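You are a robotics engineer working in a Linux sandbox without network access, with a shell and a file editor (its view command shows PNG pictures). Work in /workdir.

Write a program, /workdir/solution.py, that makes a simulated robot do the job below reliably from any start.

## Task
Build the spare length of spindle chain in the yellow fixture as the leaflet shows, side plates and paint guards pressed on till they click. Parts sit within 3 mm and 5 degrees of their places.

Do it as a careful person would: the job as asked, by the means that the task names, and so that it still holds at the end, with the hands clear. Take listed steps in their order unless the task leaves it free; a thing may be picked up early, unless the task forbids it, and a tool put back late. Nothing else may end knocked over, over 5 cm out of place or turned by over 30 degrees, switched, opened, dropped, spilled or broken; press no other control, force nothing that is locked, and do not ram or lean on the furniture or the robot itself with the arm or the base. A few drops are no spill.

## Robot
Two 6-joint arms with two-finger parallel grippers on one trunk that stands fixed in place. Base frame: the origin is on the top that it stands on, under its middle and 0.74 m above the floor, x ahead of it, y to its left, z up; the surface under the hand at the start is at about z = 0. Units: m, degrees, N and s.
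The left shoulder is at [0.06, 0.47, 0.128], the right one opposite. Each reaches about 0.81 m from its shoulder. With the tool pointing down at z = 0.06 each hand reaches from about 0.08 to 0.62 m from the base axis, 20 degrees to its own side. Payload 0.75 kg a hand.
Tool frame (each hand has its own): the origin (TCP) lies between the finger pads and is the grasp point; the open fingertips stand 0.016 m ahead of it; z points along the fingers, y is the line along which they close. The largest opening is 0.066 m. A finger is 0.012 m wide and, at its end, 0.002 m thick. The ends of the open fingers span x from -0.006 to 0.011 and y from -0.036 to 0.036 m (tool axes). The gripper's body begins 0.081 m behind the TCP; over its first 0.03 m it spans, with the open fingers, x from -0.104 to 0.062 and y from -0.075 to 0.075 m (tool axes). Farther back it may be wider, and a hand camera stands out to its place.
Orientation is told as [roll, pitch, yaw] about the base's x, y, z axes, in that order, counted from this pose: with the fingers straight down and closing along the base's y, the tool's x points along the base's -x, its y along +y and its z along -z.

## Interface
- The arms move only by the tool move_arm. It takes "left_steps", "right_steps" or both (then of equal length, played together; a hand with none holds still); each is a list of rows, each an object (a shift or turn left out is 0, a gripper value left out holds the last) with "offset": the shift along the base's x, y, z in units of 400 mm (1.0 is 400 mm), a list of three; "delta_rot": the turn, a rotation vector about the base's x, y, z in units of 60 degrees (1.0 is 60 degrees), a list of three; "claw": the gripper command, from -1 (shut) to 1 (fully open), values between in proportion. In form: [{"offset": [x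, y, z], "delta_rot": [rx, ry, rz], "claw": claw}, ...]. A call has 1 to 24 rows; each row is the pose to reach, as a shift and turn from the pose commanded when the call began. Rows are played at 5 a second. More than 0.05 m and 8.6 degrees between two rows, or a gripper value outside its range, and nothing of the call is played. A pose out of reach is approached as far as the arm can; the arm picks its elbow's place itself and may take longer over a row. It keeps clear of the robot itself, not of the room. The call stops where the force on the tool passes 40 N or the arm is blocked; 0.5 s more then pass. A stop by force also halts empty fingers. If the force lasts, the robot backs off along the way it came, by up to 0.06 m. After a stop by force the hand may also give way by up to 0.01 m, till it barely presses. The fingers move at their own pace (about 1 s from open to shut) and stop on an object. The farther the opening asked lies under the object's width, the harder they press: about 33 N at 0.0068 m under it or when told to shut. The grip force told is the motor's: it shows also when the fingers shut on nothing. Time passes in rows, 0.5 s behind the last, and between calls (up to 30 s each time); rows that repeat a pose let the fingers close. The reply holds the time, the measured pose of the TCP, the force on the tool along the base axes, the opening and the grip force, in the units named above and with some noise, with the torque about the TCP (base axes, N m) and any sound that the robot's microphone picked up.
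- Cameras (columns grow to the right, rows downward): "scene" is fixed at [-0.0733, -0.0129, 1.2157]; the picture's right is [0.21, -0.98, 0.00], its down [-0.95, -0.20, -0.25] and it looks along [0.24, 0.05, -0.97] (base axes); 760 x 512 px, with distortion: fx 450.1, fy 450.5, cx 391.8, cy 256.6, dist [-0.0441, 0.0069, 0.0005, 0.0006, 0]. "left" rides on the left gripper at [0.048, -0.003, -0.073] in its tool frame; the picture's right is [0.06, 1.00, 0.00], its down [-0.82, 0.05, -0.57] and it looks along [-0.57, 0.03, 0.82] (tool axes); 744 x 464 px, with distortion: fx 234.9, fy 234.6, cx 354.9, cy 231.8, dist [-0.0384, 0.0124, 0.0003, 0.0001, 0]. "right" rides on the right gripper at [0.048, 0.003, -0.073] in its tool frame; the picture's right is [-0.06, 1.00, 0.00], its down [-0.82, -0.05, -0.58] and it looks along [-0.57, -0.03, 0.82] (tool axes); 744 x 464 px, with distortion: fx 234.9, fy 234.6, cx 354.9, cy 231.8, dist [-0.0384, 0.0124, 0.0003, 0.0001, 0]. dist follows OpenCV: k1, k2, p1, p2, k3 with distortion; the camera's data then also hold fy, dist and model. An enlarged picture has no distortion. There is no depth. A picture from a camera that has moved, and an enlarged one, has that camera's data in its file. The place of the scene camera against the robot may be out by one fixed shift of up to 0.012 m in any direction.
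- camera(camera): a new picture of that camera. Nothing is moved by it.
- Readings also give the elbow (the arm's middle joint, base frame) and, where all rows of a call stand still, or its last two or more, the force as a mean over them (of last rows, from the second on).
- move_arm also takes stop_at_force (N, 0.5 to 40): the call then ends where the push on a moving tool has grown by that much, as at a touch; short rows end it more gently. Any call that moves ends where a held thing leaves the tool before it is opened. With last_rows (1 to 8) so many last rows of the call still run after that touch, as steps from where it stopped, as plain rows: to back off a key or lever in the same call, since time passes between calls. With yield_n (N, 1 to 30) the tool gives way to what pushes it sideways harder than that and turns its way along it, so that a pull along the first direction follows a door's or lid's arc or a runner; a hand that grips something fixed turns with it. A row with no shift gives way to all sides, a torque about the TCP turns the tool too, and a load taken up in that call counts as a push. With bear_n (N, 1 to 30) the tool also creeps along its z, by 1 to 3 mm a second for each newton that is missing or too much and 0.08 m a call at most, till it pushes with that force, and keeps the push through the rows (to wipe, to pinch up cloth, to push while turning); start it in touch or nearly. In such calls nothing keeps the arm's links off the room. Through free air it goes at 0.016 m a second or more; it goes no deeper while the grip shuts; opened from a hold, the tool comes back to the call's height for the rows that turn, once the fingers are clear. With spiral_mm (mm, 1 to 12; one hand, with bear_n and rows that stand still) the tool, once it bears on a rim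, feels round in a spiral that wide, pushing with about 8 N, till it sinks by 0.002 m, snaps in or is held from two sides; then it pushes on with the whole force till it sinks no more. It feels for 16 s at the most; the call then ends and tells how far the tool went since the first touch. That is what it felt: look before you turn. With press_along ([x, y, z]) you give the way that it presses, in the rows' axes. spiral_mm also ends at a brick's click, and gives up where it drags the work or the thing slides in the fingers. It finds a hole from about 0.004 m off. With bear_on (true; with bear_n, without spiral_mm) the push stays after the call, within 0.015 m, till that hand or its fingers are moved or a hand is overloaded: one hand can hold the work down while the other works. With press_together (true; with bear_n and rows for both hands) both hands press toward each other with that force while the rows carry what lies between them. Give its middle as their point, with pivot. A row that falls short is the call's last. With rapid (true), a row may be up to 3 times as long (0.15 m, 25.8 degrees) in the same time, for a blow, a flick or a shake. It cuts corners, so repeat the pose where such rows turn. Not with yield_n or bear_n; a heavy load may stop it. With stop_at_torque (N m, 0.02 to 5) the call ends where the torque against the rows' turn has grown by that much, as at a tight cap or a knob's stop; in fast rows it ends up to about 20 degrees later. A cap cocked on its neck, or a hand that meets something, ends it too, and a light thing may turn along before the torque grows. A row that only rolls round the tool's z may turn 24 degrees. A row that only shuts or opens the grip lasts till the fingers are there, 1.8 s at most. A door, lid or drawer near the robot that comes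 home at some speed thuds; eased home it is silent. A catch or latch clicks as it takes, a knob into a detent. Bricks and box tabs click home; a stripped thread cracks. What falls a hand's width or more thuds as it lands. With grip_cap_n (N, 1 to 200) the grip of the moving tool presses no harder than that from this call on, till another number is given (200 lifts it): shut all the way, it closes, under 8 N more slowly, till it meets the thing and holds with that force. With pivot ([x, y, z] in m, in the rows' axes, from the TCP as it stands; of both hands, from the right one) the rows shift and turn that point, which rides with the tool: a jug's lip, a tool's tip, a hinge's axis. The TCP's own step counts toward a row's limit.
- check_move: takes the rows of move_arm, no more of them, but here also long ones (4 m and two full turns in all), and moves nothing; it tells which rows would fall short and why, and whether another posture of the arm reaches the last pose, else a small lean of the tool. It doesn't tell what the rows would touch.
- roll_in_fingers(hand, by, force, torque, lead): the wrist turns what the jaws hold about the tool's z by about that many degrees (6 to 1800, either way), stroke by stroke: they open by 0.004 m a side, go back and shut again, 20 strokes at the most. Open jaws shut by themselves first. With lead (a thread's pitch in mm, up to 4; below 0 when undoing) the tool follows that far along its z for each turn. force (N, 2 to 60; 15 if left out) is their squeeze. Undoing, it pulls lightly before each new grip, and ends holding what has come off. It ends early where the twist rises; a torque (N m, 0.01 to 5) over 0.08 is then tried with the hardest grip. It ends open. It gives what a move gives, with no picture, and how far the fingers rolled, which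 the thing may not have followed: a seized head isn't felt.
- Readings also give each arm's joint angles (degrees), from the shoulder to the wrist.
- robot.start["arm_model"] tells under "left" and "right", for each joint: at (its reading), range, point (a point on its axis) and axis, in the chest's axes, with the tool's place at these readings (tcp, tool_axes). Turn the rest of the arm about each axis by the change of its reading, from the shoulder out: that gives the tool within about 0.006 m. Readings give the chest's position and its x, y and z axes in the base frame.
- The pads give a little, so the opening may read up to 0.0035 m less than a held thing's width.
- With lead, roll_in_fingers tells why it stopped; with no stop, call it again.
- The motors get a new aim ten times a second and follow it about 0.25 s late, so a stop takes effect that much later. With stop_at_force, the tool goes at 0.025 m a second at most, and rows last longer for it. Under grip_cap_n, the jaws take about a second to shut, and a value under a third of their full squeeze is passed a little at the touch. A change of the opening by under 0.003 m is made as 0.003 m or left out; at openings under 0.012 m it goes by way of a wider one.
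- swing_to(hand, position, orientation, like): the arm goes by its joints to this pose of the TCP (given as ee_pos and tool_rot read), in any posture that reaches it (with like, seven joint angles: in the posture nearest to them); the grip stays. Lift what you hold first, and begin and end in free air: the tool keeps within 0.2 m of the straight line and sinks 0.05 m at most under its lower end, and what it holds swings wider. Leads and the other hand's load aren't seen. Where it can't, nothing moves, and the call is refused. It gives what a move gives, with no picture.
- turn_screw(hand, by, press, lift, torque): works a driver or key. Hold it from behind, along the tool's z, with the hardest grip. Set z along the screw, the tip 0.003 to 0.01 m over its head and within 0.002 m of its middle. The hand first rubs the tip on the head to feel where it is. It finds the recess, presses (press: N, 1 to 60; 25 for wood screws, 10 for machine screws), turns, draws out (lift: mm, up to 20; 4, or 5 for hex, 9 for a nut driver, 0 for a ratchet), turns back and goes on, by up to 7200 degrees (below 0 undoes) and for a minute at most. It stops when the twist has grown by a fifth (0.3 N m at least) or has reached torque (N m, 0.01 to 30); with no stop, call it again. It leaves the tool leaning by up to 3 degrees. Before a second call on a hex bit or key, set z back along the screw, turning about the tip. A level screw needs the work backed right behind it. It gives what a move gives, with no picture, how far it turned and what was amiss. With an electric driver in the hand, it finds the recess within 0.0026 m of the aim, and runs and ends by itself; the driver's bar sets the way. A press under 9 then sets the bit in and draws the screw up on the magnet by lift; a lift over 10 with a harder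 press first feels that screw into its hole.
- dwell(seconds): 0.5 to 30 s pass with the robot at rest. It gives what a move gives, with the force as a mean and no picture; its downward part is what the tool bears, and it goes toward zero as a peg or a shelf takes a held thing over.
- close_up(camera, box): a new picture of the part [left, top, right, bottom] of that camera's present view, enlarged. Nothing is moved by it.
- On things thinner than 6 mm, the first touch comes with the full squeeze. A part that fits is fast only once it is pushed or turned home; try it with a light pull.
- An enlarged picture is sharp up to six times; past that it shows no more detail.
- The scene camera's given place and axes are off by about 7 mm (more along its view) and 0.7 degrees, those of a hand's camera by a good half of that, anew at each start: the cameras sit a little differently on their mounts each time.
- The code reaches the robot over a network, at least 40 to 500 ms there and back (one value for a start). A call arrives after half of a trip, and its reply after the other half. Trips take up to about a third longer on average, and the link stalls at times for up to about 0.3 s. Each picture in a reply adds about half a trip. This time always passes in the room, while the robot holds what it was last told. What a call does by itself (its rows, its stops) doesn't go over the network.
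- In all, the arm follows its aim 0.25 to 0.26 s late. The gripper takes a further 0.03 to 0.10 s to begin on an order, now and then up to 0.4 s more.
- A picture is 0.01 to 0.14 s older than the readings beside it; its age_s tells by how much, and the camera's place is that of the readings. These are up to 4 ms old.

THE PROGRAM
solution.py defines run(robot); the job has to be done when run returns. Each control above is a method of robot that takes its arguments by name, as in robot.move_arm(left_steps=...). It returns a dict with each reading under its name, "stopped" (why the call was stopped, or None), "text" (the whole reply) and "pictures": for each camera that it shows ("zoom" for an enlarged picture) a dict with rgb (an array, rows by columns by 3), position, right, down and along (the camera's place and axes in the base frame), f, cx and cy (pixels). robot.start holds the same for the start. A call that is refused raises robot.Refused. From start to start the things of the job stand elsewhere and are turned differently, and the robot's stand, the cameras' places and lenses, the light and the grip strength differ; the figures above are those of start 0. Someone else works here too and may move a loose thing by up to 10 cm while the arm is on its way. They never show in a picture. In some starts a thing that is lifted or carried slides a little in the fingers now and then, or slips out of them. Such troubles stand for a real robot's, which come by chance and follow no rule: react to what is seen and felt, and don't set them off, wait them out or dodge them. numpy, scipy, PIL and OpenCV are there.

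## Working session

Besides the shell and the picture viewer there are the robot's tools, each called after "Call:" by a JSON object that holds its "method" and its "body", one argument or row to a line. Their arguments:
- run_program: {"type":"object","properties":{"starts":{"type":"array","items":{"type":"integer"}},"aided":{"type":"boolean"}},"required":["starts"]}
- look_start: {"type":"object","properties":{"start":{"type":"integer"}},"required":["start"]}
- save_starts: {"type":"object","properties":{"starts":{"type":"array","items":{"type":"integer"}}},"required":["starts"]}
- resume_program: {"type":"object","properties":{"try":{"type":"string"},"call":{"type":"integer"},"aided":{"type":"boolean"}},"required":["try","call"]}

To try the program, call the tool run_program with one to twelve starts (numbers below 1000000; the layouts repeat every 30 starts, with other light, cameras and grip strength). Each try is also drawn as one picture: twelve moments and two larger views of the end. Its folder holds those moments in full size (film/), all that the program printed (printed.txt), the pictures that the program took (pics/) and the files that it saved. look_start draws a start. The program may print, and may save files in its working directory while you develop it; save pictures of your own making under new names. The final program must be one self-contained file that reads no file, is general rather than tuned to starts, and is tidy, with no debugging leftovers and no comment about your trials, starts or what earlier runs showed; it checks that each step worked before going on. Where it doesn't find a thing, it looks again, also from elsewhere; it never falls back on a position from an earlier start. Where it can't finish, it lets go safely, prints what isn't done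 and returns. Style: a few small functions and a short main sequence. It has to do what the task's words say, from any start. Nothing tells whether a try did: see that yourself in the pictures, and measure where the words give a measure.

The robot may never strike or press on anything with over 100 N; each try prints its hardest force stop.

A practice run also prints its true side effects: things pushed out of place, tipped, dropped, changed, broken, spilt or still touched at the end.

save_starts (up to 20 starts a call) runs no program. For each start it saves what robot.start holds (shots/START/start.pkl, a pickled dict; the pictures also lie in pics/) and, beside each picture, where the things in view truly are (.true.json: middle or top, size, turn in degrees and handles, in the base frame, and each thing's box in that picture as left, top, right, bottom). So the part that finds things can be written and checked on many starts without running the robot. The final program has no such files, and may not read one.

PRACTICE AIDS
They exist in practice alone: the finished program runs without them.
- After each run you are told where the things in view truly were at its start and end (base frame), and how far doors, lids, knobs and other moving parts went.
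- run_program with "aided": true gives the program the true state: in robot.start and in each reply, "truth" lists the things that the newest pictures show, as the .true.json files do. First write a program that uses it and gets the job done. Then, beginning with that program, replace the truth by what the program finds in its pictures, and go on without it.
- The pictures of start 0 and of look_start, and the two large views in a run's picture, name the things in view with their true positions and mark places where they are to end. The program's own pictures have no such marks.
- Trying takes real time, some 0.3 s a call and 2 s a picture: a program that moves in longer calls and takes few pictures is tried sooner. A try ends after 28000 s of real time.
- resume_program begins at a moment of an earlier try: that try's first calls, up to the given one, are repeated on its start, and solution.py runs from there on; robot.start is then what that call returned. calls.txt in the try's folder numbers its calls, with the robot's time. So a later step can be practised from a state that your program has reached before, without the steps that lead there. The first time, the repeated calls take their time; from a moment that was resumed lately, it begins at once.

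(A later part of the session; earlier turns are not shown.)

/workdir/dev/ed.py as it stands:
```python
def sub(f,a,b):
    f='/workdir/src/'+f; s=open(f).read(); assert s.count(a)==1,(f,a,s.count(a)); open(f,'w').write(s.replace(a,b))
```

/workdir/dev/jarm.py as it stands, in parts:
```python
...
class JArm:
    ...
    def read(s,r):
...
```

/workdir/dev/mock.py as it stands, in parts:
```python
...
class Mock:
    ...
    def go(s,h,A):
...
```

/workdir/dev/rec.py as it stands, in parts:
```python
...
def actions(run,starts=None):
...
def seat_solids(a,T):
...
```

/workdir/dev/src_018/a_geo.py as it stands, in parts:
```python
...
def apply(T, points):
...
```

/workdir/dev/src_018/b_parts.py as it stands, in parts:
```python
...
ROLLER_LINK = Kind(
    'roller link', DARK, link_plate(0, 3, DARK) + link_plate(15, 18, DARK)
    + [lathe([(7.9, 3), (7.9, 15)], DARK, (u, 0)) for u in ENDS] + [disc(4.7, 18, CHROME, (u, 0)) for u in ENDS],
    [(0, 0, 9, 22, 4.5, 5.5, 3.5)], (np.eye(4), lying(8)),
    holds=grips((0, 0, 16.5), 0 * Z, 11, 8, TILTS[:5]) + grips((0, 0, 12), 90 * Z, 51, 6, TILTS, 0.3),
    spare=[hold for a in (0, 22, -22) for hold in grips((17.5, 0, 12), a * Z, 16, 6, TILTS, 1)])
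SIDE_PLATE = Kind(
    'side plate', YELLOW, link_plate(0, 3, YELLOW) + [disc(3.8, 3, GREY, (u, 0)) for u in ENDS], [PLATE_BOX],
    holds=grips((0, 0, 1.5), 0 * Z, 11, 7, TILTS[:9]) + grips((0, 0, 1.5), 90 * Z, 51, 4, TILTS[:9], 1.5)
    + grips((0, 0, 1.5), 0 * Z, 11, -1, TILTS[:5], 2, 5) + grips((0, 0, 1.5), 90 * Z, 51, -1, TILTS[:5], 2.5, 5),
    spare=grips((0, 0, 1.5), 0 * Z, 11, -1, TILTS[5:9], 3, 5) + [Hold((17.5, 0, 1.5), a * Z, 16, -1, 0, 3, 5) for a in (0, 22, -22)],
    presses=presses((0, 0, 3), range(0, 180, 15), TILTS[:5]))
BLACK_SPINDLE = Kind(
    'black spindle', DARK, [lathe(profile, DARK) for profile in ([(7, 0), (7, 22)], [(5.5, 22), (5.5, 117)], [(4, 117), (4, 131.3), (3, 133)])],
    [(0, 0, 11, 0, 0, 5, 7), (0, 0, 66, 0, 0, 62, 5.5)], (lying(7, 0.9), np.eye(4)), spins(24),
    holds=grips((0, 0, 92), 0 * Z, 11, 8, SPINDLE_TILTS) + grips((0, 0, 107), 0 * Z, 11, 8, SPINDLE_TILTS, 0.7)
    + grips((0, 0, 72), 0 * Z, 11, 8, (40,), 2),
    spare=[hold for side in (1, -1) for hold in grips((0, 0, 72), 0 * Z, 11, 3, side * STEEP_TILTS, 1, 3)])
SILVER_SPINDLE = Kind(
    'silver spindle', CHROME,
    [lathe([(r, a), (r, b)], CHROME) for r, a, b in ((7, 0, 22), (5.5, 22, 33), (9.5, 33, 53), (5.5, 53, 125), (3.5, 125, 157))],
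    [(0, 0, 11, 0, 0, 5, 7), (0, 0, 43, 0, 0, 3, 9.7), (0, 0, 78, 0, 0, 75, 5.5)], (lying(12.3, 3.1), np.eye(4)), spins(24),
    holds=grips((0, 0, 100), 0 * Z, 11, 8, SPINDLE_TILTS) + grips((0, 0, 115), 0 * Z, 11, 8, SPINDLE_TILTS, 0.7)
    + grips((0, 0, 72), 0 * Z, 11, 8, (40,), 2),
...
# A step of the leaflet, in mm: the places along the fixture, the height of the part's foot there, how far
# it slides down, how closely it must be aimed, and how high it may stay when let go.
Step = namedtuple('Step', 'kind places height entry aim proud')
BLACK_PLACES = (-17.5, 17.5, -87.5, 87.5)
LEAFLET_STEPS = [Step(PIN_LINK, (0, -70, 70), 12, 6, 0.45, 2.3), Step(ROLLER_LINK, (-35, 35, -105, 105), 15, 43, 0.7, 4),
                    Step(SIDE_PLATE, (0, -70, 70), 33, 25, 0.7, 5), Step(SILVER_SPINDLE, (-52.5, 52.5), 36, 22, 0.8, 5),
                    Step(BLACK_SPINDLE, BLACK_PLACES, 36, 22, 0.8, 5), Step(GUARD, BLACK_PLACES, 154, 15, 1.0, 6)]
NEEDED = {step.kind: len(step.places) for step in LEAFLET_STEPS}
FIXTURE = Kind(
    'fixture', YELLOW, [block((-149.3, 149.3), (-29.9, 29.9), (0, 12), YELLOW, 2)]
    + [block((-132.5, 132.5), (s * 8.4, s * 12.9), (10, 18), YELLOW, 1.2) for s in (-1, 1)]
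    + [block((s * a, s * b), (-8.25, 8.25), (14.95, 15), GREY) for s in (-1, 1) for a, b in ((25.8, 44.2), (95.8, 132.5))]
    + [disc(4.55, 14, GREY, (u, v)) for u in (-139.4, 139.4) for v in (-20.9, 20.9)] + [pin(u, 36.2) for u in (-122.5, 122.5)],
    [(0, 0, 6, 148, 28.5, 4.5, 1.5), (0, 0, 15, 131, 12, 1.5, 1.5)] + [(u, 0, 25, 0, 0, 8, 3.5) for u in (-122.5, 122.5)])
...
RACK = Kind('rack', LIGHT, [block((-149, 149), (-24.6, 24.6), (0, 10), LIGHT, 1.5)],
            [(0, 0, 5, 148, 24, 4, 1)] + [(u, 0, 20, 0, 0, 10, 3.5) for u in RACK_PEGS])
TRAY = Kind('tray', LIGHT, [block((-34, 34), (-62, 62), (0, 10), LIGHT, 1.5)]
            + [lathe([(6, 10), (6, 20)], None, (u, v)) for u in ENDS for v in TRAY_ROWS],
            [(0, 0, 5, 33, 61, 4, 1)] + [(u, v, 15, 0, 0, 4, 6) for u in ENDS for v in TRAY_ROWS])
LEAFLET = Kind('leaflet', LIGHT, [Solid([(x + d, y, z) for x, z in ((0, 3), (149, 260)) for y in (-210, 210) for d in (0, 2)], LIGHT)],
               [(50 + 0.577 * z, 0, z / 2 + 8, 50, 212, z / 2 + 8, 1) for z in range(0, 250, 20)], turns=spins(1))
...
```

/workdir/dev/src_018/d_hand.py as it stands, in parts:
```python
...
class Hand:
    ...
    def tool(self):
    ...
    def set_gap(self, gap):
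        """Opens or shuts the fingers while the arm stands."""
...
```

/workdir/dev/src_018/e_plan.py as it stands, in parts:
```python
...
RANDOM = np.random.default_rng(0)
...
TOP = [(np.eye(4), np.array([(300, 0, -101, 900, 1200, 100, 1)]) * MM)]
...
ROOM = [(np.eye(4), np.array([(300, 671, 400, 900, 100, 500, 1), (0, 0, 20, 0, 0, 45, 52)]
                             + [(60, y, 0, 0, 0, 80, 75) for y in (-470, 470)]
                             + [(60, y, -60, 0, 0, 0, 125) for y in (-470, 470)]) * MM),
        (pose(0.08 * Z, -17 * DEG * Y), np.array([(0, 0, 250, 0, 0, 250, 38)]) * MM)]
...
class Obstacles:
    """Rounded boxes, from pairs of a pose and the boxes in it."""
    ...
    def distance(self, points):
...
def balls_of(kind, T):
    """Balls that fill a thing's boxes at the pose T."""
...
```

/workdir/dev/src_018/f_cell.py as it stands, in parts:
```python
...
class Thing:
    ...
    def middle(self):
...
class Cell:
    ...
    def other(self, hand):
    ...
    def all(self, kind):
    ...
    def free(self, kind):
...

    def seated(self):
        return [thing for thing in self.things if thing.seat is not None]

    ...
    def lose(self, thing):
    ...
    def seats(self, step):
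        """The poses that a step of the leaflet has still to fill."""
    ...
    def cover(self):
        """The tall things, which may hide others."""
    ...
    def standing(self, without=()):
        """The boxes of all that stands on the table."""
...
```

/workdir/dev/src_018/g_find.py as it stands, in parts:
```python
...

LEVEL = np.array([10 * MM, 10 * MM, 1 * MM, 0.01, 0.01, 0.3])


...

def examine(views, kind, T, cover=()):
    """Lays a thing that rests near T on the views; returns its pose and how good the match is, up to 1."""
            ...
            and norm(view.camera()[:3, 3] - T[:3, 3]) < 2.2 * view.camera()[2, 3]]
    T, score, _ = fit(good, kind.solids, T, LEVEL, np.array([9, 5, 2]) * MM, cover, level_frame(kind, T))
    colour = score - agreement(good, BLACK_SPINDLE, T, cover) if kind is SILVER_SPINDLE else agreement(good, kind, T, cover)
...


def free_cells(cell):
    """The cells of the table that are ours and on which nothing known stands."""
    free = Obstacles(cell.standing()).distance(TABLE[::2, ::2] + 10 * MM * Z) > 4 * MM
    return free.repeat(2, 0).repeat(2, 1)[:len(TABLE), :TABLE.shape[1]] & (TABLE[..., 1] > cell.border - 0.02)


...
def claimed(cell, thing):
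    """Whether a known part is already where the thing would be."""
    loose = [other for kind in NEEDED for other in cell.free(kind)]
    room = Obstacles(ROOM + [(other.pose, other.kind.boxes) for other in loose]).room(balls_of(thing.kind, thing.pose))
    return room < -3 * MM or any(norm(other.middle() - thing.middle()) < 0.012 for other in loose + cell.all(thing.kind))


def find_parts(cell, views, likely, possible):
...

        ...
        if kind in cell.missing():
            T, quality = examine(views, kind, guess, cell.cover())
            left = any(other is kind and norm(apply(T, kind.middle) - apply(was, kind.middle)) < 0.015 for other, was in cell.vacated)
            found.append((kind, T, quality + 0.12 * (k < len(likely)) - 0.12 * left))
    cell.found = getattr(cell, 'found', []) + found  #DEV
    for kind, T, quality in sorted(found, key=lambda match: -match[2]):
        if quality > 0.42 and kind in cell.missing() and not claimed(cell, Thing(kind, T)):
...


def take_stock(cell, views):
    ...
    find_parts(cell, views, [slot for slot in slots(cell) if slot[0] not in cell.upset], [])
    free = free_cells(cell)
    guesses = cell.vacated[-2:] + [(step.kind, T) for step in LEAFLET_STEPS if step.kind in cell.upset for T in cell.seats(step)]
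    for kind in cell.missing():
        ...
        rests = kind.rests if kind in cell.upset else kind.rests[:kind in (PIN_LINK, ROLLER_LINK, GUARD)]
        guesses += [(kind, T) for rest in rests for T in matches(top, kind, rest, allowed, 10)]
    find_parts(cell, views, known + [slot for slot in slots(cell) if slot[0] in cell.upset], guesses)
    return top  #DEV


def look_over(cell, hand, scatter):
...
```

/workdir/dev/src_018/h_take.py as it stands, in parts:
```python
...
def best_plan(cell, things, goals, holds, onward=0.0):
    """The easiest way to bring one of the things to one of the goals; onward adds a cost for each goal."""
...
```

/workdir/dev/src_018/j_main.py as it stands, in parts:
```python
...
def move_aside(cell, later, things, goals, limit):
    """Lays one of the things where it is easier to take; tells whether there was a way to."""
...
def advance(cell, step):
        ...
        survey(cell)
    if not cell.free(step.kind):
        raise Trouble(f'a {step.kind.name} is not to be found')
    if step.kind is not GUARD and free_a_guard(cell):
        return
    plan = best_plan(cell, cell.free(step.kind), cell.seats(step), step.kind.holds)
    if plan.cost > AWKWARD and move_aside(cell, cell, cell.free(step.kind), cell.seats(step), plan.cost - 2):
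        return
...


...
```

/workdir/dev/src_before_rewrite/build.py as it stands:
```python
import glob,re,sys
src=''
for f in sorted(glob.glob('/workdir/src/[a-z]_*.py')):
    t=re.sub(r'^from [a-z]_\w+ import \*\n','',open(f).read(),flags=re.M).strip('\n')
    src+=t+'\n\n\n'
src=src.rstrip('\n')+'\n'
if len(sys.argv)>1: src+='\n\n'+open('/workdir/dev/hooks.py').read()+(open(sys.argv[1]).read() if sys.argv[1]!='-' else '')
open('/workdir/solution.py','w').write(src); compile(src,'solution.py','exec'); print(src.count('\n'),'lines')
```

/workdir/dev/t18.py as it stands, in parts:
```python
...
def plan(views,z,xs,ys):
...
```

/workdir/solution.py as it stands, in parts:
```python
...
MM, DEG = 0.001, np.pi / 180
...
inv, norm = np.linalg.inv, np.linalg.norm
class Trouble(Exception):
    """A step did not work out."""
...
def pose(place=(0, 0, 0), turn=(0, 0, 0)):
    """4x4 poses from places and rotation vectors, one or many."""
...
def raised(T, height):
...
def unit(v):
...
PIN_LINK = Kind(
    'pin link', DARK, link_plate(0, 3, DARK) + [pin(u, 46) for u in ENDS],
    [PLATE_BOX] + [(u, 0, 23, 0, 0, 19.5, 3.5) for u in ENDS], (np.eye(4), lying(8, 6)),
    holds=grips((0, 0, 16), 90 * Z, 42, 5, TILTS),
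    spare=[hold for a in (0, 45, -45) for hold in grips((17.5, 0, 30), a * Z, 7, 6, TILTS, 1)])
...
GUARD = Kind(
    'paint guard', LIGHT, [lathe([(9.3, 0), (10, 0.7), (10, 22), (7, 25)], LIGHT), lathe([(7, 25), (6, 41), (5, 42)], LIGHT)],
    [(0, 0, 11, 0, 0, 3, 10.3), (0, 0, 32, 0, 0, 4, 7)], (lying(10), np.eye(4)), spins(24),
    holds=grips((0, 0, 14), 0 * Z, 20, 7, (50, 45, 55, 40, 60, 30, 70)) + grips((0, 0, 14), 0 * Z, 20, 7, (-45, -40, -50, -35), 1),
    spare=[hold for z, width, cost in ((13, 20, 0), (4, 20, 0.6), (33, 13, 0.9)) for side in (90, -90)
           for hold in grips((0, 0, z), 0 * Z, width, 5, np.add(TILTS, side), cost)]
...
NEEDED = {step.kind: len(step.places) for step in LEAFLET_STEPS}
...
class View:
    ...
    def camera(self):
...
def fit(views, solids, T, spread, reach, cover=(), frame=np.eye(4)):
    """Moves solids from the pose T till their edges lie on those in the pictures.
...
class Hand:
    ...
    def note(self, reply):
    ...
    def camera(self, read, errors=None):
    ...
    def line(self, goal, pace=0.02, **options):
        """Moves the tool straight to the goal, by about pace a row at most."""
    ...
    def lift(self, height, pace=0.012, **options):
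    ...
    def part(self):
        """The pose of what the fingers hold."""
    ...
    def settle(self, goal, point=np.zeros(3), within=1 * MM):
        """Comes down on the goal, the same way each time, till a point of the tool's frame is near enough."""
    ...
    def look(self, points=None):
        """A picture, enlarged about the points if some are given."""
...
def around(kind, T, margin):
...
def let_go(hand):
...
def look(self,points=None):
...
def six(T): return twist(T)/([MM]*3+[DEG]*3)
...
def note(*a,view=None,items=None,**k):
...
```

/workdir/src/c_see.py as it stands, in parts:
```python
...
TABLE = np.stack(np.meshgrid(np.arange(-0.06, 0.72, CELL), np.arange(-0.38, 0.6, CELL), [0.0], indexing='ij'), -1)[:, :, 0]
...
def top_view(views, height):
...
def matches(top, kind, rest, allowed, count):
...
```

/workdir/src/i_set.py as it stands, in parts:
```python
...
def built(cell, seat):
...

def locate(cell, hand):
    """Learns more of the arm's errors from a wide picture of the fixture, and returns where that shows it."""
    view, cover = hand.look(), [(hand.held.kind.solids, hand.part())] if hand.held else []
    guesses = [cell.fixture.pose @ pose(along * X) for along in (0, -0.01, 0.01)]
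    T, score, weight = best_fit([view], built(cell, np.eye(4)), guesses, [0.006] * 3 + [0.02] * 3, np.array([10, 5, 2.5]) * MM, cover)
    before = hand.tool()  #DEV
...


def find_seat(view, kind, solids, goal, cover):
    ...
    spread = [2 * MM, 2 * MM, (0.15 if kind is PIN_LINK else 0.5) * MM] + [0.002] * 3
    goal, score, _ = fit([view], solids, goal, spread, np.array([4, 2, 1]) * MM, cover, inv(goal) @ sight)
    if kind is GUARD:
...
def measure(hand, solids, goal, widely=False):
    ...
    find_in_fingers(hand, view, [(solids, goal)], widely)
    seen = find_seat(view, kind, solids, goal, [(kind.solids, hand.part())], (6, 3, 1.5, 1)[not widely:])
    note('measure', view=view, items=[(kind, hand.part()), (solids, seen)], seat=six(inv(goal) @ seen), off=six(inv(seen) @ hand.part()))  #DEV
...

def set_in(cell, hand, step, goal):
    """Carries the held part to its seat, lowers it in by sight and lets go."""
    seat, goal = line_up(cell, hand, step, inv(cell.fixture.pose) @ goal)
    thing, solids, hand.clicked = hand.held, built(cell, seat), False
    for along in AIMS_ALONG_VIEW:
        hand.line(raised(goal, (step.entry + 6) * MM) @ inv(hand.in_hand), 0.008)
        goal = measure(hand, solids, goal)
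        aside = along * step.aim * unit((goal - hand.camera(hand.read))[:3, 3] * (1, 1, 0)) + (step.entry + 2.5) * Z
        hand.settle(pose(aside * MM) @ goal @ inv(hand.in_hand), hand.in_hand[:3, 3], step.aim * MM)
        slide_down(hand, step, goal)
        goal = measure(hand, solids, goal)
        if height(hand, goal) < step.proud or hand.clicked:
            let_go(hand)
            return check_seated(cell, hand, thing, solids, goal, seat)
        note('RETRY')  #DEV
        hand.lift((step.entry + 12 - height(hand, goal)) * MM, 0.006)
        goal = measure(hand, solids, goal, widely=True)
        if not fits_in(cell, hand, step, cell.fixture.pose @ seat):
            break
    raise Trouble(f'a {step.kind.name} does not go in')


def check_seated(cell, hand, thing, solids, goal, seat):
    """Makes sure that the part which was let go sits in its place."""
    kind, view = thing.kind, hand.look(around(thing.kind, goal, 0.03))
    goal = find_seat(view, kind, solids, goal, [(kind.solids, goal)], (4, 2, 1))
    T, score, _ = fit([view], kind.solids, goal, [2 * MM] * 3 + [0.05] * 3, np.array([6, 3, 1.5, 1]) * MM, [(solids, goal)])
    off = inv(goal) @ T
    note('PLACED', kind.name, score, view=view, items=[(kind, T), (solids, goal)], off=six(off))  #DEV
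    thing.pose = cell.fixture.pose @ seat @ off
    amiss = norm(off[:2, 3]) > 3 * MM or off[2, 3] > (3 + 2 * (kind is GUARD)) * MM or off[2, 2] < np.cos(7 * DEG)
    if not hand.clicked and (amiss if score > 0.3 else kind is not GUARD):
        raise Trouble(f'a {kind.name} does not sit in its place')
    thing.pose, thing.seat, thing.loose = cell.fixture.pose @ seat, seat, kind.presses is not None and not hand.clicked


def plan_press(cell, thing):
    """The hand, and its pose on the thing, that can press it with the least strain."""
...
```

```bash
cd /workdir && python3 - <<'E'
import sys; sys.path.insert(0,'dev')
from ed import sub
sub('i_set.py',"np.array([4, 2, 1]) * MM, cover, inv(goal) @ sight)","np.array([6, 3, 1.5, 1]) * MM, cover, inv(goal) @ sight)")
sub('i_set.py',"[(kind.solids, hand.part())], (6, 3, 1.5, 1)[not widely:])","[(kind.solids, hand.part())])")
sub('i_set.py','''        locate(cell, hand)
        goal = measure(hand, built(cell, seat), cell.fixture.pose @ seat, widely=True)
        if fits_in(cell, hand, step, cell.fixture.pose @ seat):
            return seat, goal
''','''        place = locate(cell, hand) @ seat
        measure(hand, built(cell, seat), place, widely=True)
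        if fits_in(cell, hand, step, cell.fixture.pose @ seat):
            return seat, place
''')
s=open('src/i_set.py').read()
a=s.index('def set_in('); b=s.index('def plan_press')
s=s[:a]+'''def set_in(cell, hand, step, goal):
    """Carries the held part to its seat, lowers it in by sight and lets go."""
    thing, seat, hand.clicked = hand.held, inv(cell.fixture.pose) @ goal, False
    for along in AIMS_ALONG_VIEW:
        seat, place = line_up(cell, hand, step, seat)
        solids = built(cell, seat)
        hand.line(raised(place, (step.entry + 6) * MM) @ inv(hand.in_hand), 0.008)
        goal = measure(hand, solids, place)
        aside = along * step.aim * unit((goal - hand.camera(hand.read))[:3, 3] * (1, 1, 0)) + (step.entry + 2.5) * Z
        hand.settle(pose(aside * MM) @ goal @ inv(hand.in_hand), hand.in_hand[:3, 3], step.aim * MM)
        slide_down(hand, step, goal)
        goal = measure(hand, solids, place)
        if height(hand, goal) < step.proud or hand.clicked:
            let_go(hand)
            return check_seated(cell, hand, thing, step, place, seat)
        note('RETRY')  #DEV
        hand.lift((step.entry + 25 - height(hand, goal)) * MM, 0.006)
    raise Trouble(f'a {step.kind.name} does not go in')


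def check_seated(cell, hand, thing, step, place, seat):
    """Makes sure that the part which was let go sits in its place."""
    kind, solids, view = thing.kind, built(cell, seat), hand.look(around(thing.kind, place, 0.03))
    goal = find_seat(view, kind, solids, place, [(kind.solids, place)])
    T, score, _ = fit([view], kind.solids, goal, [2 * MM] * 3 + [0.05] * 3, np.array([6, 3, 1.5, 1]) * MM, [(solids, goal)])
    off = inv(goal) @ T
    note('PLACED', kind.name, score, view=view, items=[(kind, T), (solids, goal)], off=six(off))  #DEV
    thing.pose = cell.fixture.pose @ seat @ off
    amiss = norm(off[:2, 3]) > 3 * MM or off[2, 3] > (3 + 2 * (kind is GUARD)) * MM or off[2, 2] < np.cos(7 * DEG)
    if not hand.clicked and (amiss if score > 0.3 else kind is not GUARD):
        raise Trouble(f'a {kind.name} does not sit in its place')
    thing.pose, thing.seat, thing.loose = cell.fixture.pose @ seat, seat, kind.presses is not None and not hand.clicked


'''+s[b:]
open('src/i_set.py','w').write(s)
E
python3 src/build.py - && cd dev && cat > t51.py <<'E'
# PLACED pictures re-evaluated with the anchor
from rec import *
from solution import *
from multiprocessing import Pool
np.set_printoptions(linewidth=220,suppress=True,precision=1)
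rows=[]
for a in actions(sys.argv[1]):
    if a['what']!='TAKE': continue
    for l in a['lines']:
        if ' locate ' in l: loc=a['V'][int(l.split()[0])]
        if ' PLACED ' in l:
            n=int(l.split()[0]); v,items=a['V'][n]; cell,seat,solids=seat_solids(a,items[1][1])
            anchor=v.hand.camera(loc[0].joints)@inv(loc[0].camera())@loc[1][0][1]
            rows.append((a['start'],n,a['kind'],v,a['P'][n],anchor@seat,solids,np.array(l.split('off=[')[1].split(']')[0].split(),float)))
def job(i):
    st,n,kind,view,f,place,solids,old=rows[i]
    view.colour=cv2.GaussianBlur(np.array(Image.open(f).convert('RGB')).astype(np.float32),(0,0),0.7)+12
    goal = find_seat(view, kind, solids, place, [(kind.solids, place)])
    T, score, _ = fit([view], kind.solids, goal, [2 * MM] * 3 + [0.05] * 3, np.array([6, 3, 1.5, 1]) * MM, [(solids, goal)])
    del view.colour
    return np.r_[six(inv(goal)@T),score*10,old]
with Pool(2) as p: R=np.array(p.map(job,range(len(rows))))
for kind in NEEDED:
    m=np.array([r[2] is kind for r in rows]); A=R[m]; print('%-15s'%kind.name,len(A),'mean',A.mean(0)[:7],'sd',A.std(0)[:7],'old sd',A.std(0)[7:])
    for r,x in zip(rows,R):
        if r[2] is kind and (norm(x[:2])>2 or abs(x[2])>2.5 or norm(x[3:5])>(1.3 if kind is PIN_LINK else 4) or x[6]<3.5): print('    ',r[:2],x)
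E
time python3 t51.py 018
```

```text
1591 lines
pin link        37 mean [ 0.1 -0.1  0.6 -0.1 -0.1  0.1  6. ] sd [0.5 0.6 0.4 0.4 0.8 0.5 0.9] old sd [0.6 0.6 0.8 0.4 0.9 0.5]
     (1, 130) [ 1.2 -0.1  1.8 -0.5 -3.4 -0.2  6.8  1.2 -0.1  2.  -0.5 -3.5 -0.2]
     (15, 128) [-0.3 -3.3 -0.8  0.4  1.4  0.3  1.7 -0.4 -3.1 -0.5  0.3  1.6  0.7]
     (19, 69) [ 1.4  0.2  1.9 -0.6 -3.2  1.2  5.9  1.5  0.1  2.3 -0.3 -3.3  1.2]
     (19, 90) [ 0.4 -0.6  0.3 -1.4  0.3  1.3  6.4  1.3 -1.1  2.9  0.1  1.1  1.5]
roller link     48 mean [-0.1  0.1  0.3  0.1  0.1  0.   5.9] sd [0.5 0.8 0.5 2.3 0.8 0.4 0.5] old sd [0.5 0.7 0.5 2.1 0.9 0.5]
     (1, 173) [ 0.8 -0.4  2.5 -2.3 -1.1 -0.3  6.4  0.8 -0.4  2.4 -2.1 -1.2 -0.3]
     (19, 179) [-0.2 -0.9  0.9 -4.   0.6 -0.6  6.2  0.2 -0.6  0.8 -3.1  0.  -0.8]
side plate      35 mean [ 0.8 -0.3  0.4 -0.1 -0.   0.1  6.7] sd [0.6 0.4 0.3 0.3 0.5 0.4 0.6] old sd [0.6 0.3 0.3 0.3 0.4 0.4]
     (15, 336) [ 2.6 -0.9 -0.1  0.2  0.8 -0.   7.9  2.7 -0.8 -0.1  0.1  0.7 -0.2]
silver spindle  23 mean [ 0.6 -0.1  0.6 -0.  -0.9  0.1  5.9] sd [0.7 0.5 0.6 0.3 0.4 0.2 0.5] old sd [0.5 0.5 0.9 0.3 0.5 0.2]
     (1, 366) [ 2.1  0.3 -0.4  0.4 -1.7 -0.1  5.8  1.4  0.1  0.8  0.4 -0.9 -0.1]
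black spindle   44 mean [-0.2 -0.1  0.7 -0.  -0.2  0.   8.6] sd [0.6 0.5 0.5 0.2 0.4 0.1 0.2] old sd [0.5 0.5 0.5 0.2 0.3 0.2]
paint guard     44 mean [-0.3  0.   1.7 -0.  -1.1  0.   5.5] sd [0.5 0.2 0.8 0.2 1.1 0.7 0.6] old sd [0.6 0.3 0.7 0.2 1.1 0.8]
     (1, 471) [-1.5  0.2  2.9  0.5 -0.3  0.7  5.8 -1.1  0.2  2.7  0.6 -0.2  0.6]
     (2, 689) [-0.5  0.5  3.3 -0.3 -0.3  0.1  7.2 -0.2  0.5  1.7 -0.4  0.1 -0. ]
     (6, 570) [-0.1 -0.1  2.7 -0.3 -1.1  0.5  6.   0.2 -0.1  0.9 -0.2 -1.5  0.5]
     (9, 491) [-0.9 -0.5  3.5 -0.3 -1.2  0.5  5.6 -1.1 -0.5  1.9 -0.2 -1.6  0.5]
     (18, 606) [-0.2  0.3  2.6  0.3 -2.1 -0.7  5.9 -0.3  0.4  2.8  0.2 -2.3 -0.9]
     (19, 443) [-0.7  0.2  3.1  0.2 -1.6  0.2  5.8 -0.7  0.2  2.2  0.3 -1.7  0.2]
real	0m32.620s
user	0m53.557s
sys	0m0.743s
```

```bash
cd /workdir && python3 - <<'E'
import sys; sys.path.insert(0,'dev')
from ed import sub
sub('b_parts.py','''# it slides down, how closely it must be aimed, and how high it may stay when let go.
Step = namedtuple('Step', 'kind places height entry aim proud')''','''# it slides down, how closely it must be aimed, how high it may stay when let go, and by how many degrees it may lean.
Step = namedtuple('Step', 'kind places height entry aim proud lean')''')
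sub('b_parts.py','''LEAFLET_STEPS = [Step(PIN_LINK, (0, -70, 70), 12, 6, 0.45, 2.3), Step(ROLLER_LINK, (-35, 35, -105, 105), 15, 43, 0.7, 4),
                    Step(SIDE_PLATE, (0, -70, 70), 33, 25, 0.7, 5), Step(SILVER_SPINDLE, (-52.5, 52.5), 36, 22, 0.8, 5),
                    Step(BLACK_SPINDLE, BLACK_PLACES, 36, 22, 0.8, 5), Step(GUARD, BLACK_PLACES, 154, 15, 1.0, 6)]''',
'''LEAFLET_STEPS = [Step(PIN_LINK, (0, -70, 70), 12, 6, 0.45, 1.6, 2.2), Step(ROLLER_LINK, (-35, 35, -105, 105), 15, 43, 0.7, 4, 7),
                 Step(SIDE_PLATE, (0, -70, 70), 33, 25, 0.7, 5, 5), Step(SILVER_SPINDLE, (-52.5, 52.5), 36, 22, 0.8, 5, 5),
                 Step(BLACK_SPINDLE, BLACK_PLACES, 36, 22, 0.8, 5, 5), Step(GUARD, BLACK_PLACES, 154, 15, 1.0, 6, 7)]''')
sub('i_set.py','''    amiss = norm(off[:2, 3]) > 3 * MM or off[2, 3] > (3 + 2 * (kind is GUARD)) * MM or off[2, 2] < np.cos(7 * DEG)
    if not hand.clicked and (amiss if score > 0.3 else kind is not GUARD):
        raise Trouble(f'a {kind.name} does not sit in its place')
''','''    amiss = norm(off[:2, 3]) > 3 * MM or off[2, 3] > (3 + 3 * (kind is GUARD)) * MM or off[2, 2] < np.cos(step.lean * DEG)
    if not hand.clicked and (amiss if score > 0.3 else kind is not GUARD):
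        if score < 0.45:
            cell.lose(thing)
        raise Trouble(f'a {kind.name} does not sit in its place')
''')
sub('f_cell.py','''    def seated(self):
''','''    def next_parts(self, kind):
        """The parts to choose from; one that lies astray on the fixture comes first."""
        astray = [thing for thing in self.free(kind) if (abs(apply(inv(self.fixture.pose), thing.middle())[:2]) < (0.15, 0.03)).all()]
        return astray or self.free(kind)

    def seated(self):
''')
sub('j_main.py','''    if not cell.free(step.kind):
        raise''','''    things = cell.next_parts(step.kind)
    if not things:
        raise''')
sub('j_main.py',"best_plan(cell, cell.free(step.kind), cell.seats(step), step.kind.holds)","best_plan(cell, things, cell.seats(step), step.kind.holds)")
sub('j_main.py',"move_aside(cell, cell, cell.free(step.kind), cell.seats(step), plan.cost - 2)","move_aside(cell, cell, things, cell.seats(step), plan.cost - 2)")
E
cat dev/mock.py | head -80; cat dev/t23.py
```

```text
"""offline mock: python3 dev/mock.py LAYOUT [slip_prob move_prob seed]; layouts from dev/svN.pkl or shots truth"""
import sys,os; sys.path[:0]=['/workdir','/workdir/dev']
from u import *
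import solution as M
from solution import *
COL={DARK:(50,54,70),LIGHT:(225,222,215),YELLOW:(190,160,50),GREY:(160,165,180),CHROME:(105,115,112),None:(30,32,34)}
class Mock:
    class Refused(Exception): pass
    def __init__(s,n,things,border,slip=0,move=0,seed=0):
        s.things=things; s.border=border; s.t=0; s.R=np.random.default_rng(seed); s.slip,s.move=slip,move; s.worst=[]
        st=pickle.load(open(f'/workdir/shots/{n}/start.pkl','rb')); s.st=st; s.T={}; s.aim={}; s.gap={}; s.held={}; s.mount={}; s.sh={}
        for h in ('left','right'):
            s.T[h]=pose(st[h+'_ee_pos'],Rotation.from_euler('xyz',st[h+'_tool_rot'],degrees=True).as_rotvec())@DOWN; s.aim[h]=s.T[h]; s.gap[h]=.066; s.held[h]=None
            s.mount[h]=inv(s.T[h])@camera_pose(st['pictures'][h]); s.sh[h]=np.array([.06,.47 if h=='left' else -.47,.128])
        s.start={**s.reply(),'pictures':{h:s.picture(h) for h in s.T}}
    def reply(s,**k):
        r={'time':s.t,'heard':None,'stopped':None,'text':'','pictures':{},**k}
        for h,T in s.T.items():
            r[h+'_ee_pos']=list(T[:3,3]); r[h+'_tool_rot']=list(Rotation.from_matrix((T@inv(DOWN))[:3,:3]).as_euler('xyz',degrees=True)); r[h+'_finger_gap']=s.gap[h]; r[h+'_ft_force']=[0,0,0]; r[h+'_gripper_force']=0
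        return r
    def picture(s,h,box=None):
        p=s.st['pictures'][h]; f,c=p['f'],np.array([p['cx'],p['cy']]); C=s.T[h]@s.mount[h]
        if box is not None: k=744/(box[2]-box[0]); f,c=f*k,(c-box[:2])*k
        im=np.full((464,744,3),(125,150,143),np.uint8); zb=np.full((464,744),np.inf,np.float32); E=inv(C)
        items=[(x,t.pose,None) for t in s.things for x in t.kind.solids]+[(x,s.T[h],COL[None]) for x in finger_solids(s.gap[h])]+[(s.LINE,pose(s.border*Y),None)]
        for x,T,col in items:
            P=apply(E@T,x.points)
            if P[:,2].max()<.01: continue
            px=P[:,:2]/np.maximum(P[:,2:],.002)*f+c; lo=np.maximum(px.min(0),0).astype(int); hi=np.minimum(px.max(0)+2,(744,464)).astype(int)
            if (hi<=lo).any(): continue
            m=np.zeros((464,744),np.uint8)
            if P[:,2].min()>.002: cv2.fillConvexPoly(m,cv2.convexHull((px*16).clip(-1e6,1e6).astype(np.int32)),1,shift=4)
            else: m[:]=1
            v,u=np.nonzero(m)
            if not len(u): continue
            B=inv(E@T); d=x.met(apply(B,np.c_[(np.c_[u,v]-c)/f,np.ones(len(u))]),B[:3,3]); ok=d<zb[v,u]
            zb[v[ok],u[ok]]=d[ok]; im[v[ok],u[ok]]=col or (COL[x.tone] if x.tone else (200,200,205))
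        return dict(rgb=im,position=C[:3,3],right=C[:3,0],down=C[:3,1],along=C[:3,2],f=f,cx=c[0],cy=c[1])
    LINE=block((-50,700),(-5,5),(0,.2),YELLOW)
    def camera(s,camera): s.t+=.2; return dict(time=s.t,pictures={camera:s.picture(camera)})
    def close_up(s,camera,box): s.t+=.2; return dict(time=s.t,pictures={'zoom':s.picture(camera,np.array(box))})
    def dwell(s,seconds): s.t+=seconds; return s.reply()
    def go(s,h,A):
        s.aim[h]=A; q=joints_for(s.sh[h],A); q=q+SAG*loads(q); old=joints_for(s.sh[h],s.T[h]); F=FRICTION*.9
        s.T[h]=chain(s.sh[h],np.clip(old,q-F,q+F))[-1]
        if s.held[h]:
            t,G=s.held[h]; t.pose=s.T[h]@G; low=s.floor(t)-t.pose[2,3]
            if low>0: s.T[h]=pose(low*Z)@s.T[h]; t.pose=s.T[h]@G
    def seat(s,t):
        F=[x for x in s.things if x.kind is FIXTURE][0].pose; p=apply(inv(F),t.pose[:3,3])
        for step in LEAFLET_STEPS:
            for u in step[1]:
                if step[0] is t.kind and np.hypot(p[0]-u*MM,p[1])<4*MM and t.pose[2,2]>.95: return F@pose((u*MM,0,step[2]*MM))
    def floor(s,t):
        S=s.seat(t); return S[2,3] if S is not None else t.pose[2,3]-apply(t.pose,t.kind.points)[:,2].min()
    def lay(s,t,near):
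        ob=Obstacles(ROOM[1:]+[(ROOM[0][0],ROOM[0][1][1:])]+[(x.pose,x.kind.boxes) for x in s.things if x is not t]); r=.02
        while True:
            r+=.001; rest=t.kind.rests[s.R.integers(len(t.kind.rests)) if near[2]>.03 else 0]; T=pose((*(near[:2]+s.R.uniform(-r,r,2)),0),s.R.uniform(-3,3)*Z)@rest; b=balls_of(t.kind,T)
            if (ob.distance(b[:,:3])-b[:,3]).min()>.004 and T[1,3]>s.border: t.pose=T; return
    def swing_to(s,hand,position,orientation): s.t+=1; s.go(hand,pose(position,Rotation.from_euler('xyz',orientation,degrees=True).as_rotvec())@DOWN); return s.reply()
    def move_arm(s,left_steps=None,right_steps=None,**o):
        h,rows=('left',left_steps) if left_steps else ('right',right_steps); assert 1<=len(rows)<=24; base=last=s.aim[h]; s.t+=.7+.2*len(rows); snd={}
        for row in rows:
            A=pose(turn=np.array(row.get('delta_rot',[0,0,0]))*60*DEG)@base; A[:3,3]=base[:3,3]+np.array(row.get('offset',[0,0,0]))*.4
            d=twist(inv(last)@A); last=A
            if norm(d[:3])>.05 or norm(d[3:])>8.6*DEG: raise s.Refused('row too long')
            if 'bear_n' in o: A=pose(-.01*Z)@A
            s.go(h,A)
            if s.held[h] and norm(d[:3])>.02 and s.R.random()<s.slip:
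                t=s.held[h][0]; s.held[h]=None; s.lay(t,t.pose[:3,3]); s.gap[h]=0; print('MOCK drop',t.kind.name); return s.reply(stopped='the held thing left the tool')
            if 'claw' in row:
                g=.033*(row['claw']+1); assert 0<=g<=.066
                if s.held[h] and g>s.gap[h]:
                    t=s.held[h][0]; s.held[h]=None; S=s.seat(t)
                    if S is not None: t.pose=nearest_turn(t.kind,S,t.pose)
                    else: t.pose=pose((s.floor(t)-t.pose[2,3])*Z)@t.pose
                if not s.held[h]:
                    for t in s.things if g<s.gap[h] else []:
                        b=balls_of(t.kind,inv(s.T[h])@t.pose) if len(t.kind.holds) else np.zeros((0,4))
import sys; sys.path[:0]=['/workdir','/workdir/dev']
from u import *
import solution as M
from solution import *
ims=[]
for a in sys.argv[1:]:
    r,n=a.split(':') if ':' in a else ('009',a); n=int(n)
    d=f'/workdir/runs/{r}_start{n}'; cell,views=undump(d+'/survey.pkl'); restore(d,views); t=time.process_time()
    for v in views: v.close=False
    cell.things=[]; cell.border=None; cell.fences=[]
    if r=='009': register(cell,views)
    cell.fixture=Thing(FIXTURE,cell.fixture.pose); t1=time.process_time()
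    print(a,'t %.1f'%(t1-t),end=' ')
    cell.vacated=[]; cell.upset=list(NEEDED) if os.environ.get('UPSET') else []; top=take_stock(cell,views); print('stands',['%.2f'%x.quality for k in STANDS for x in cell.all(k)],'border %.3f'%cell.border,'t %.1f'%(time.process_time()-t1),'MISSING' if cell.missing() else '')
    tr=truth(n%30)
    for kind in NEEDED:
        c=np.array([t['centre'] for t in tr if t['name']==kind.name]).reshape(-1,3); L=cell.all(kind)
        print('  ',kind.name[:3],len(L),'%.2f'%min([x.quality for x in L],default=0),'%.0f'%max([norm(c-x.middle(),axis=1).min()*1000 for x in L],default=0) if len(c)==NEEDED[kind] else '-',end=';')
    parts=[x for x in cell.things if x.kind in NEEDED]
    rest=[('%.2f'%q+k.name[:2]) for k,T,q in cell.found if all(norm(apply(T,k.middle)[:2]-x.middle()[:2])>.025 for x in parts)]
    rival=[('%.2f'%(q-x.quality)+k.name[:2]+x.kind.name[:2]) for k,T,q in cell.found for x in parts if norm(apply(T,k.middle)[:2]-x.middle()[:2])<.025 and (k is not x.kind or T[:3,2]@x.pose[:3,2]<.8)]
    print(' next',sorted(rest)[::-1][:2],sorted(rival,key=lambda s:-float(s[:-4]))[:2])
    im=np.clip(top@[[0,0,200],[255,255,255],[255,200,0]]+(1-top.sum(2,keepdims=True))*[0,90,0],0,255).astype(np.uint8)
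    for x in cell.things:
        for s in x.kind.solids[:3]:
            p=(apply(x.pose,s.points)[:,:2]-TABLE[0,0,:2])/CELL
            cv2.polylines(im,[cv2.convexHull(np.round(p[:,::-1]).astype(np.int32))],True,(255,0,255) if x.kind is PIN_LINK else (255,0,0))
    ims.append(im[::-1,::-1])
    if r=='009' and not cell.missing(): dump((cell,views),f'/workdir/dev/sv{n}.pkl')
grid([cv2.resize(i,None,fx=1.3,fy=1.3) for i in ims],3)
```

```bash
cd /workdir && python3 - <<'E'
import sys; sys.path.insert(0,'dev')
from ed import sub
sub('g_find.py','''LEVEL = np.array([10 * MM, 10 * MM, 1 * MM, 0.01, 0.01, 0.3])
''','''# How far a thing may be from a guess: one that stands as it was put, and one that has fallen.
LEVEL, FALLEN = np.array([10 * MM, 10 * MM, 1 * MM, 0.01, 0.01, 0.3]), np.array([10 * MM, 10 * MM, 5 * MM, 0.2, 0.2, 0.3])
''')
sub('g_find.py','def examine(views, kind, T, cover=()):','def examine(views, kind, T, cover, spread=LEVEL):')
sub('g_find.py','fit(good, kind.solids, T, LEVEL, np','fit(good, kind.solids, T, spread, np')
sub('g_find.py','''    """Whether a known part is already where the thing would be."""
    loose = [other for kind in NEEDED for other in cell.free(kind)]
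    room = Obstacles(ROOM + [(other.pose, other.kind.boxes) for other in loose]).room(balls_of(thing.kind, thing.pose))
    return room < -3 * MM or any(''','''    """Whether something known is already where the thing would be."""
    loose = [other for kind in NEEDED for other in cell.free(kind)]
    bodies = [(other.pose, other.kind.boxes if other in loose else other.kind.boxes[:1]) for other in cell.things if other.kind is not LEAFLET]
    room = Obstacles(TOP + ROOM + bodies).room(balls_of(thing.kind, thing.pose))
    return room < -4 * MM or any(''')
sub('g_find.py','''            T, quality = examine(views, kind, guess, cell.cover())
''','''            T, quality = examine(views, kind, guess, cell.cover())
            if kind in cell.upset and quality > 0.15:
                fallen, better = examine(views, kind, T, cell.cover(), FALLEN)
                T, quality = (fallen, better) if better > quality + 0.04 else (T, quality)
''')
sub('g_find.py','''        guesses += [(kind, T) for rest in rests for T in matches(top, kind, rest, allowed, 10)]
''','''        guesses += [(kind, T) for rest in rests for T in matches(top, kind, rest, allowed, 10)]
        for height in (12 * MM, 22 * MM) if kind in cell.upset else ():
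            high = top_view(views, height + 5 * MM)
            guesses += [(kind, raised(T, height)) for rest in rests for T in matches(high, kind, rest, ~free & ours(cell), 5)]
''')
sub('g_find.py','''def free_cells(cell):
    """The cells of the table that are ours and on which nothing known stands."""
    free = Obstacles(cell.standing()).distance(TABLE[::2, ::2] + 10 * MM * Z) > 4 * MM
    return free.repeat(2, 0).repeat(2, 1)[:len(TABLE), :TABLE.shape[1]] & (TABLE[..., 1] > cell.border - 0.02)
''','''def cells_near(boxes):
    """The cells of the table on which these boxes stand."""
    near = Obstacles(boxes).distance(TABLE[::2, ::2] + 10 * MM * Z) < 4 * MM
    return near.repeat(2, 0).repeat(2, 1)[:len(TABLE), :TABLE.shape[1]]


def free_cells(cell):
    """The cells of the table that are ours and on which nothing known stands."""
    return ~cells_near(cell.standing()) & (TABLE[..., 1] > cell.border - 0.02)
''')
sub('g_find.py',"~free & ours(cell), 5)]","stands, 5)]")
sub('g_find.py','''    free = free_cells(cell)
    guesses =''','''    free, stands = free_cells(cell), cells_near([(thing.pose, thing.kind.boxes) for thing in cell.things if thing.kind in (FIXTURE, RACK, TRAY)])
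    guesses =''')
E
grep -n "examine(" src/*.py; sed -n '/^def find_parts/,/^def look_over/p' src/g_find.py
```

```text
src/g_find.py:40:def examine(views, kind, T, cover, spread=LEVEL):
src/g_find.py:70:    found = [examine(views, kind, T, cell.cover()) for T in before + matches(top, kind, np.eye(4), allowed & free_cells(cell), 3)]
src/g_find.py:72:        found += [examine(views, kind, T @ pose(way * np.ptp(kind.points, axis=0) / 15), cell.cover()) for way in (X, -X, Y, -Y)]
src/g_find.py:100:            T, quality = examine(views, kind, guess, cell.cover())
src/g_find.py:102:                fallen, better = examine(views, kind, T, cell.cover(), FALLEN)
def find_parts(cell, views, likely, possible):
    """Adds the parts that the views show near the guesses, the best matches first, till their numbers are full.

    Likely places need less evidence, and places that a part was seen to have left need more."""
    found = []
    for k, (kind, guess) in enumerate(likely + possible):
        if kind in cell.missing():
            T, quality = examine(views, kind, guess, cell.cover())
            if kind in cell.upset and quality > 0.15:
                fallen, better = examine(views, kind, T, cell.cover(), FALLEN)
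                T, quality = (fallen, better) if better > quality + 0.04 else (T, quality)
            left = any(other is kind and norm(apply(T, kind.middle) - apply(was, kind.middle)) < 0.015 for other, was in cell.vacated)
            found.append((kind, T, quality + 0.12 * (k < len(likely)) - 0.12 * left))
    cell.found = getattr(cell, 'found', []) + found  #DEV
    for kind, T, quality in sorted(found, key=lambda match: -match[2]):
        if quality > 0.42 and kind in cell.missing() and not claimed(cell, Thing(kind, T)):
            cell.things.append(Thing(kind, T))
            cell.things[-1].quality = quality  #DEV


def take_stock(cell, views):
    """Finds all anew that is not yet on the fixture."""
    top, known = top_view(views, 5 * MM), [(thing.kind, thing.pose) for thing in cell.things if thing.seat is None]
    if cell.border is None:
        find_border(cell, top)
    cell.things = [cell.fixture] + cell.seated()
    for kind, allowed in zip(STANDS, (area(0.2, 0.7, -1, 1), area(0, 0.5, -1, 1), area(0.4, 0.7, -0.2, 0.55))):
        find_stand(cell, views, top, kind, allowed, [T for other, T in known if other is kind])
    find_parts(cell, views, [slot for slot in slots(cell) if slot[0] not in cell.upset], [])
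    free, stands = free_cells(cell), cells_near([(thing.pose, thing.kind.boxes) for thing in cell.things if thing.kind in (FIXTURE, RACK, TRAY)])
    guesses = cell.vacated[-2:] + [(step.kind, T) for step in LEAFLET_STEPS if step.kind in cell.upset for T in cell.seats(step)]
    for kind in cell.missing():
        allowed = free & ((abs(TABLE[..., 1] - cell.border) > 0.012) | (kind is not SIDE_PLATE))
        rests = kind.rests if kind in cell.upset else kind.rests[:kind in (PIN_LINK, ROLLER_LINK, GUARD)]
        guesses += [(kind, T) for rest in rests for T in matches(top, kind, rest, allowed, 10)]
        for height in (12 * MM, 22 * MM) if kind in cell.upset else ():
            high = top_view(views, height + 5 * MM)
            guesses += [(kind, raised(T, height)) for rest in rests for T in matches(high, kind, rest, stands, 5)]
    find_parts(cell, views, known + [slot for slot in slots(cell) if slot[0] in cell.upset], guesses)
    return top  #DEV


def look_over(cell, hand, scatter):
```

```bash
cd /workdir
cat > dev/x10.py <<'E'

# ---- forced drops (own fault injection, to test the recovery)
START = int(os.getcwd().split('start')[-1]) if 'start' in os.getcwd() else 0
DROPS = {PIN_LINK: [0, 1], ROLLER_LINK: [0, 0, 1], SIDE_PLATE: [1, 0, 1], SILVER_SPINDLE: [START % 2], BLACK_SPINDLE: [0, 1 - START % 2], GUARD: [0, 1]}
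OVER = {1: (PIN_LINK, 3), 14: (ROLLER_LINK, 4), 10: (SIDE_PLATE, 3), 16: (GUARD, 4)}
_take, _line_up = take, line_up
def take(cell, plan):
    hand, kind = plan.hand, plan.thing.kind
    def lift(h, *a, **k):
        del hand.lift
        hand.lift(0.042); hand.set_gap(hand.gap + 5 * MM); raise Trouble('forced drop')
    if DROPS[kind] and DROPS[kind].pop(0): hand.lift = lift
    try: _take(cell, plan)
    finally: hand.__dict__.pop('lift', None)
def line_up(cell, hand, step, seat):
    r = _line_up(cell, hand, step, seat)
    if OVER.get(START) == (step.kind, len(step.places) - len(cell.seats(step)) + 1):
        del OVER[START]
        hand.line(pose(RANDOM.uniform(-0.01, 0.01, 3) * (1, 1, 0)) @ hand.tool()); hand.set_gap(hand.gap + 5 * MM); raise Trouble('forced drop over the fixture')
    return r
E
python3 src/build.py - && (time python3 dev/mock.py 1 0.004 0.1 2>&1 | tail -12) & (cd /workdir; sleep 3; python3 dev/mock.py 16 0.006 0.1 2>&1 | tail -12); wait
```

```text
1612 lines
MOCK moved paint guard
MOCK moved black spindle
Trying again: a black spindle is not where it was
MOCK moved paint guard
MOCK moved paint guard
Trying again: a paint guard is not where it was
MOCK moved paint guard
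MOCK moved paint guard
Trying again: a paint guard is not where it was
MOCK moved paint guard
The chain is built.
mock 16 seated 20 snapped 7 sim 1056s real 331s
Trying again: a paint guard is not where it was
MOCK moved paint guard
MOCK moved paint guard
MOCK moved paint guard
MOCK moved paint guard
MOCK drop paint guard
Trying again: the left arm stopped: the held thing left the tool
MOCK moved paint guard
MOCK moved paint guard
Trying again: a paint guard is not where it was
The chain is built.
mock 1 seated 20 snapped 7 sim 1132s real 365s
real	6m6.451s
user	5m53.651s
sys	0m14.601s
```

```bash
cd /workdir && python3 src/build.py dev/x10.py && rm -rf dev/src_020 && cp -r src dev/src_020
```

```text
1632 lines
```

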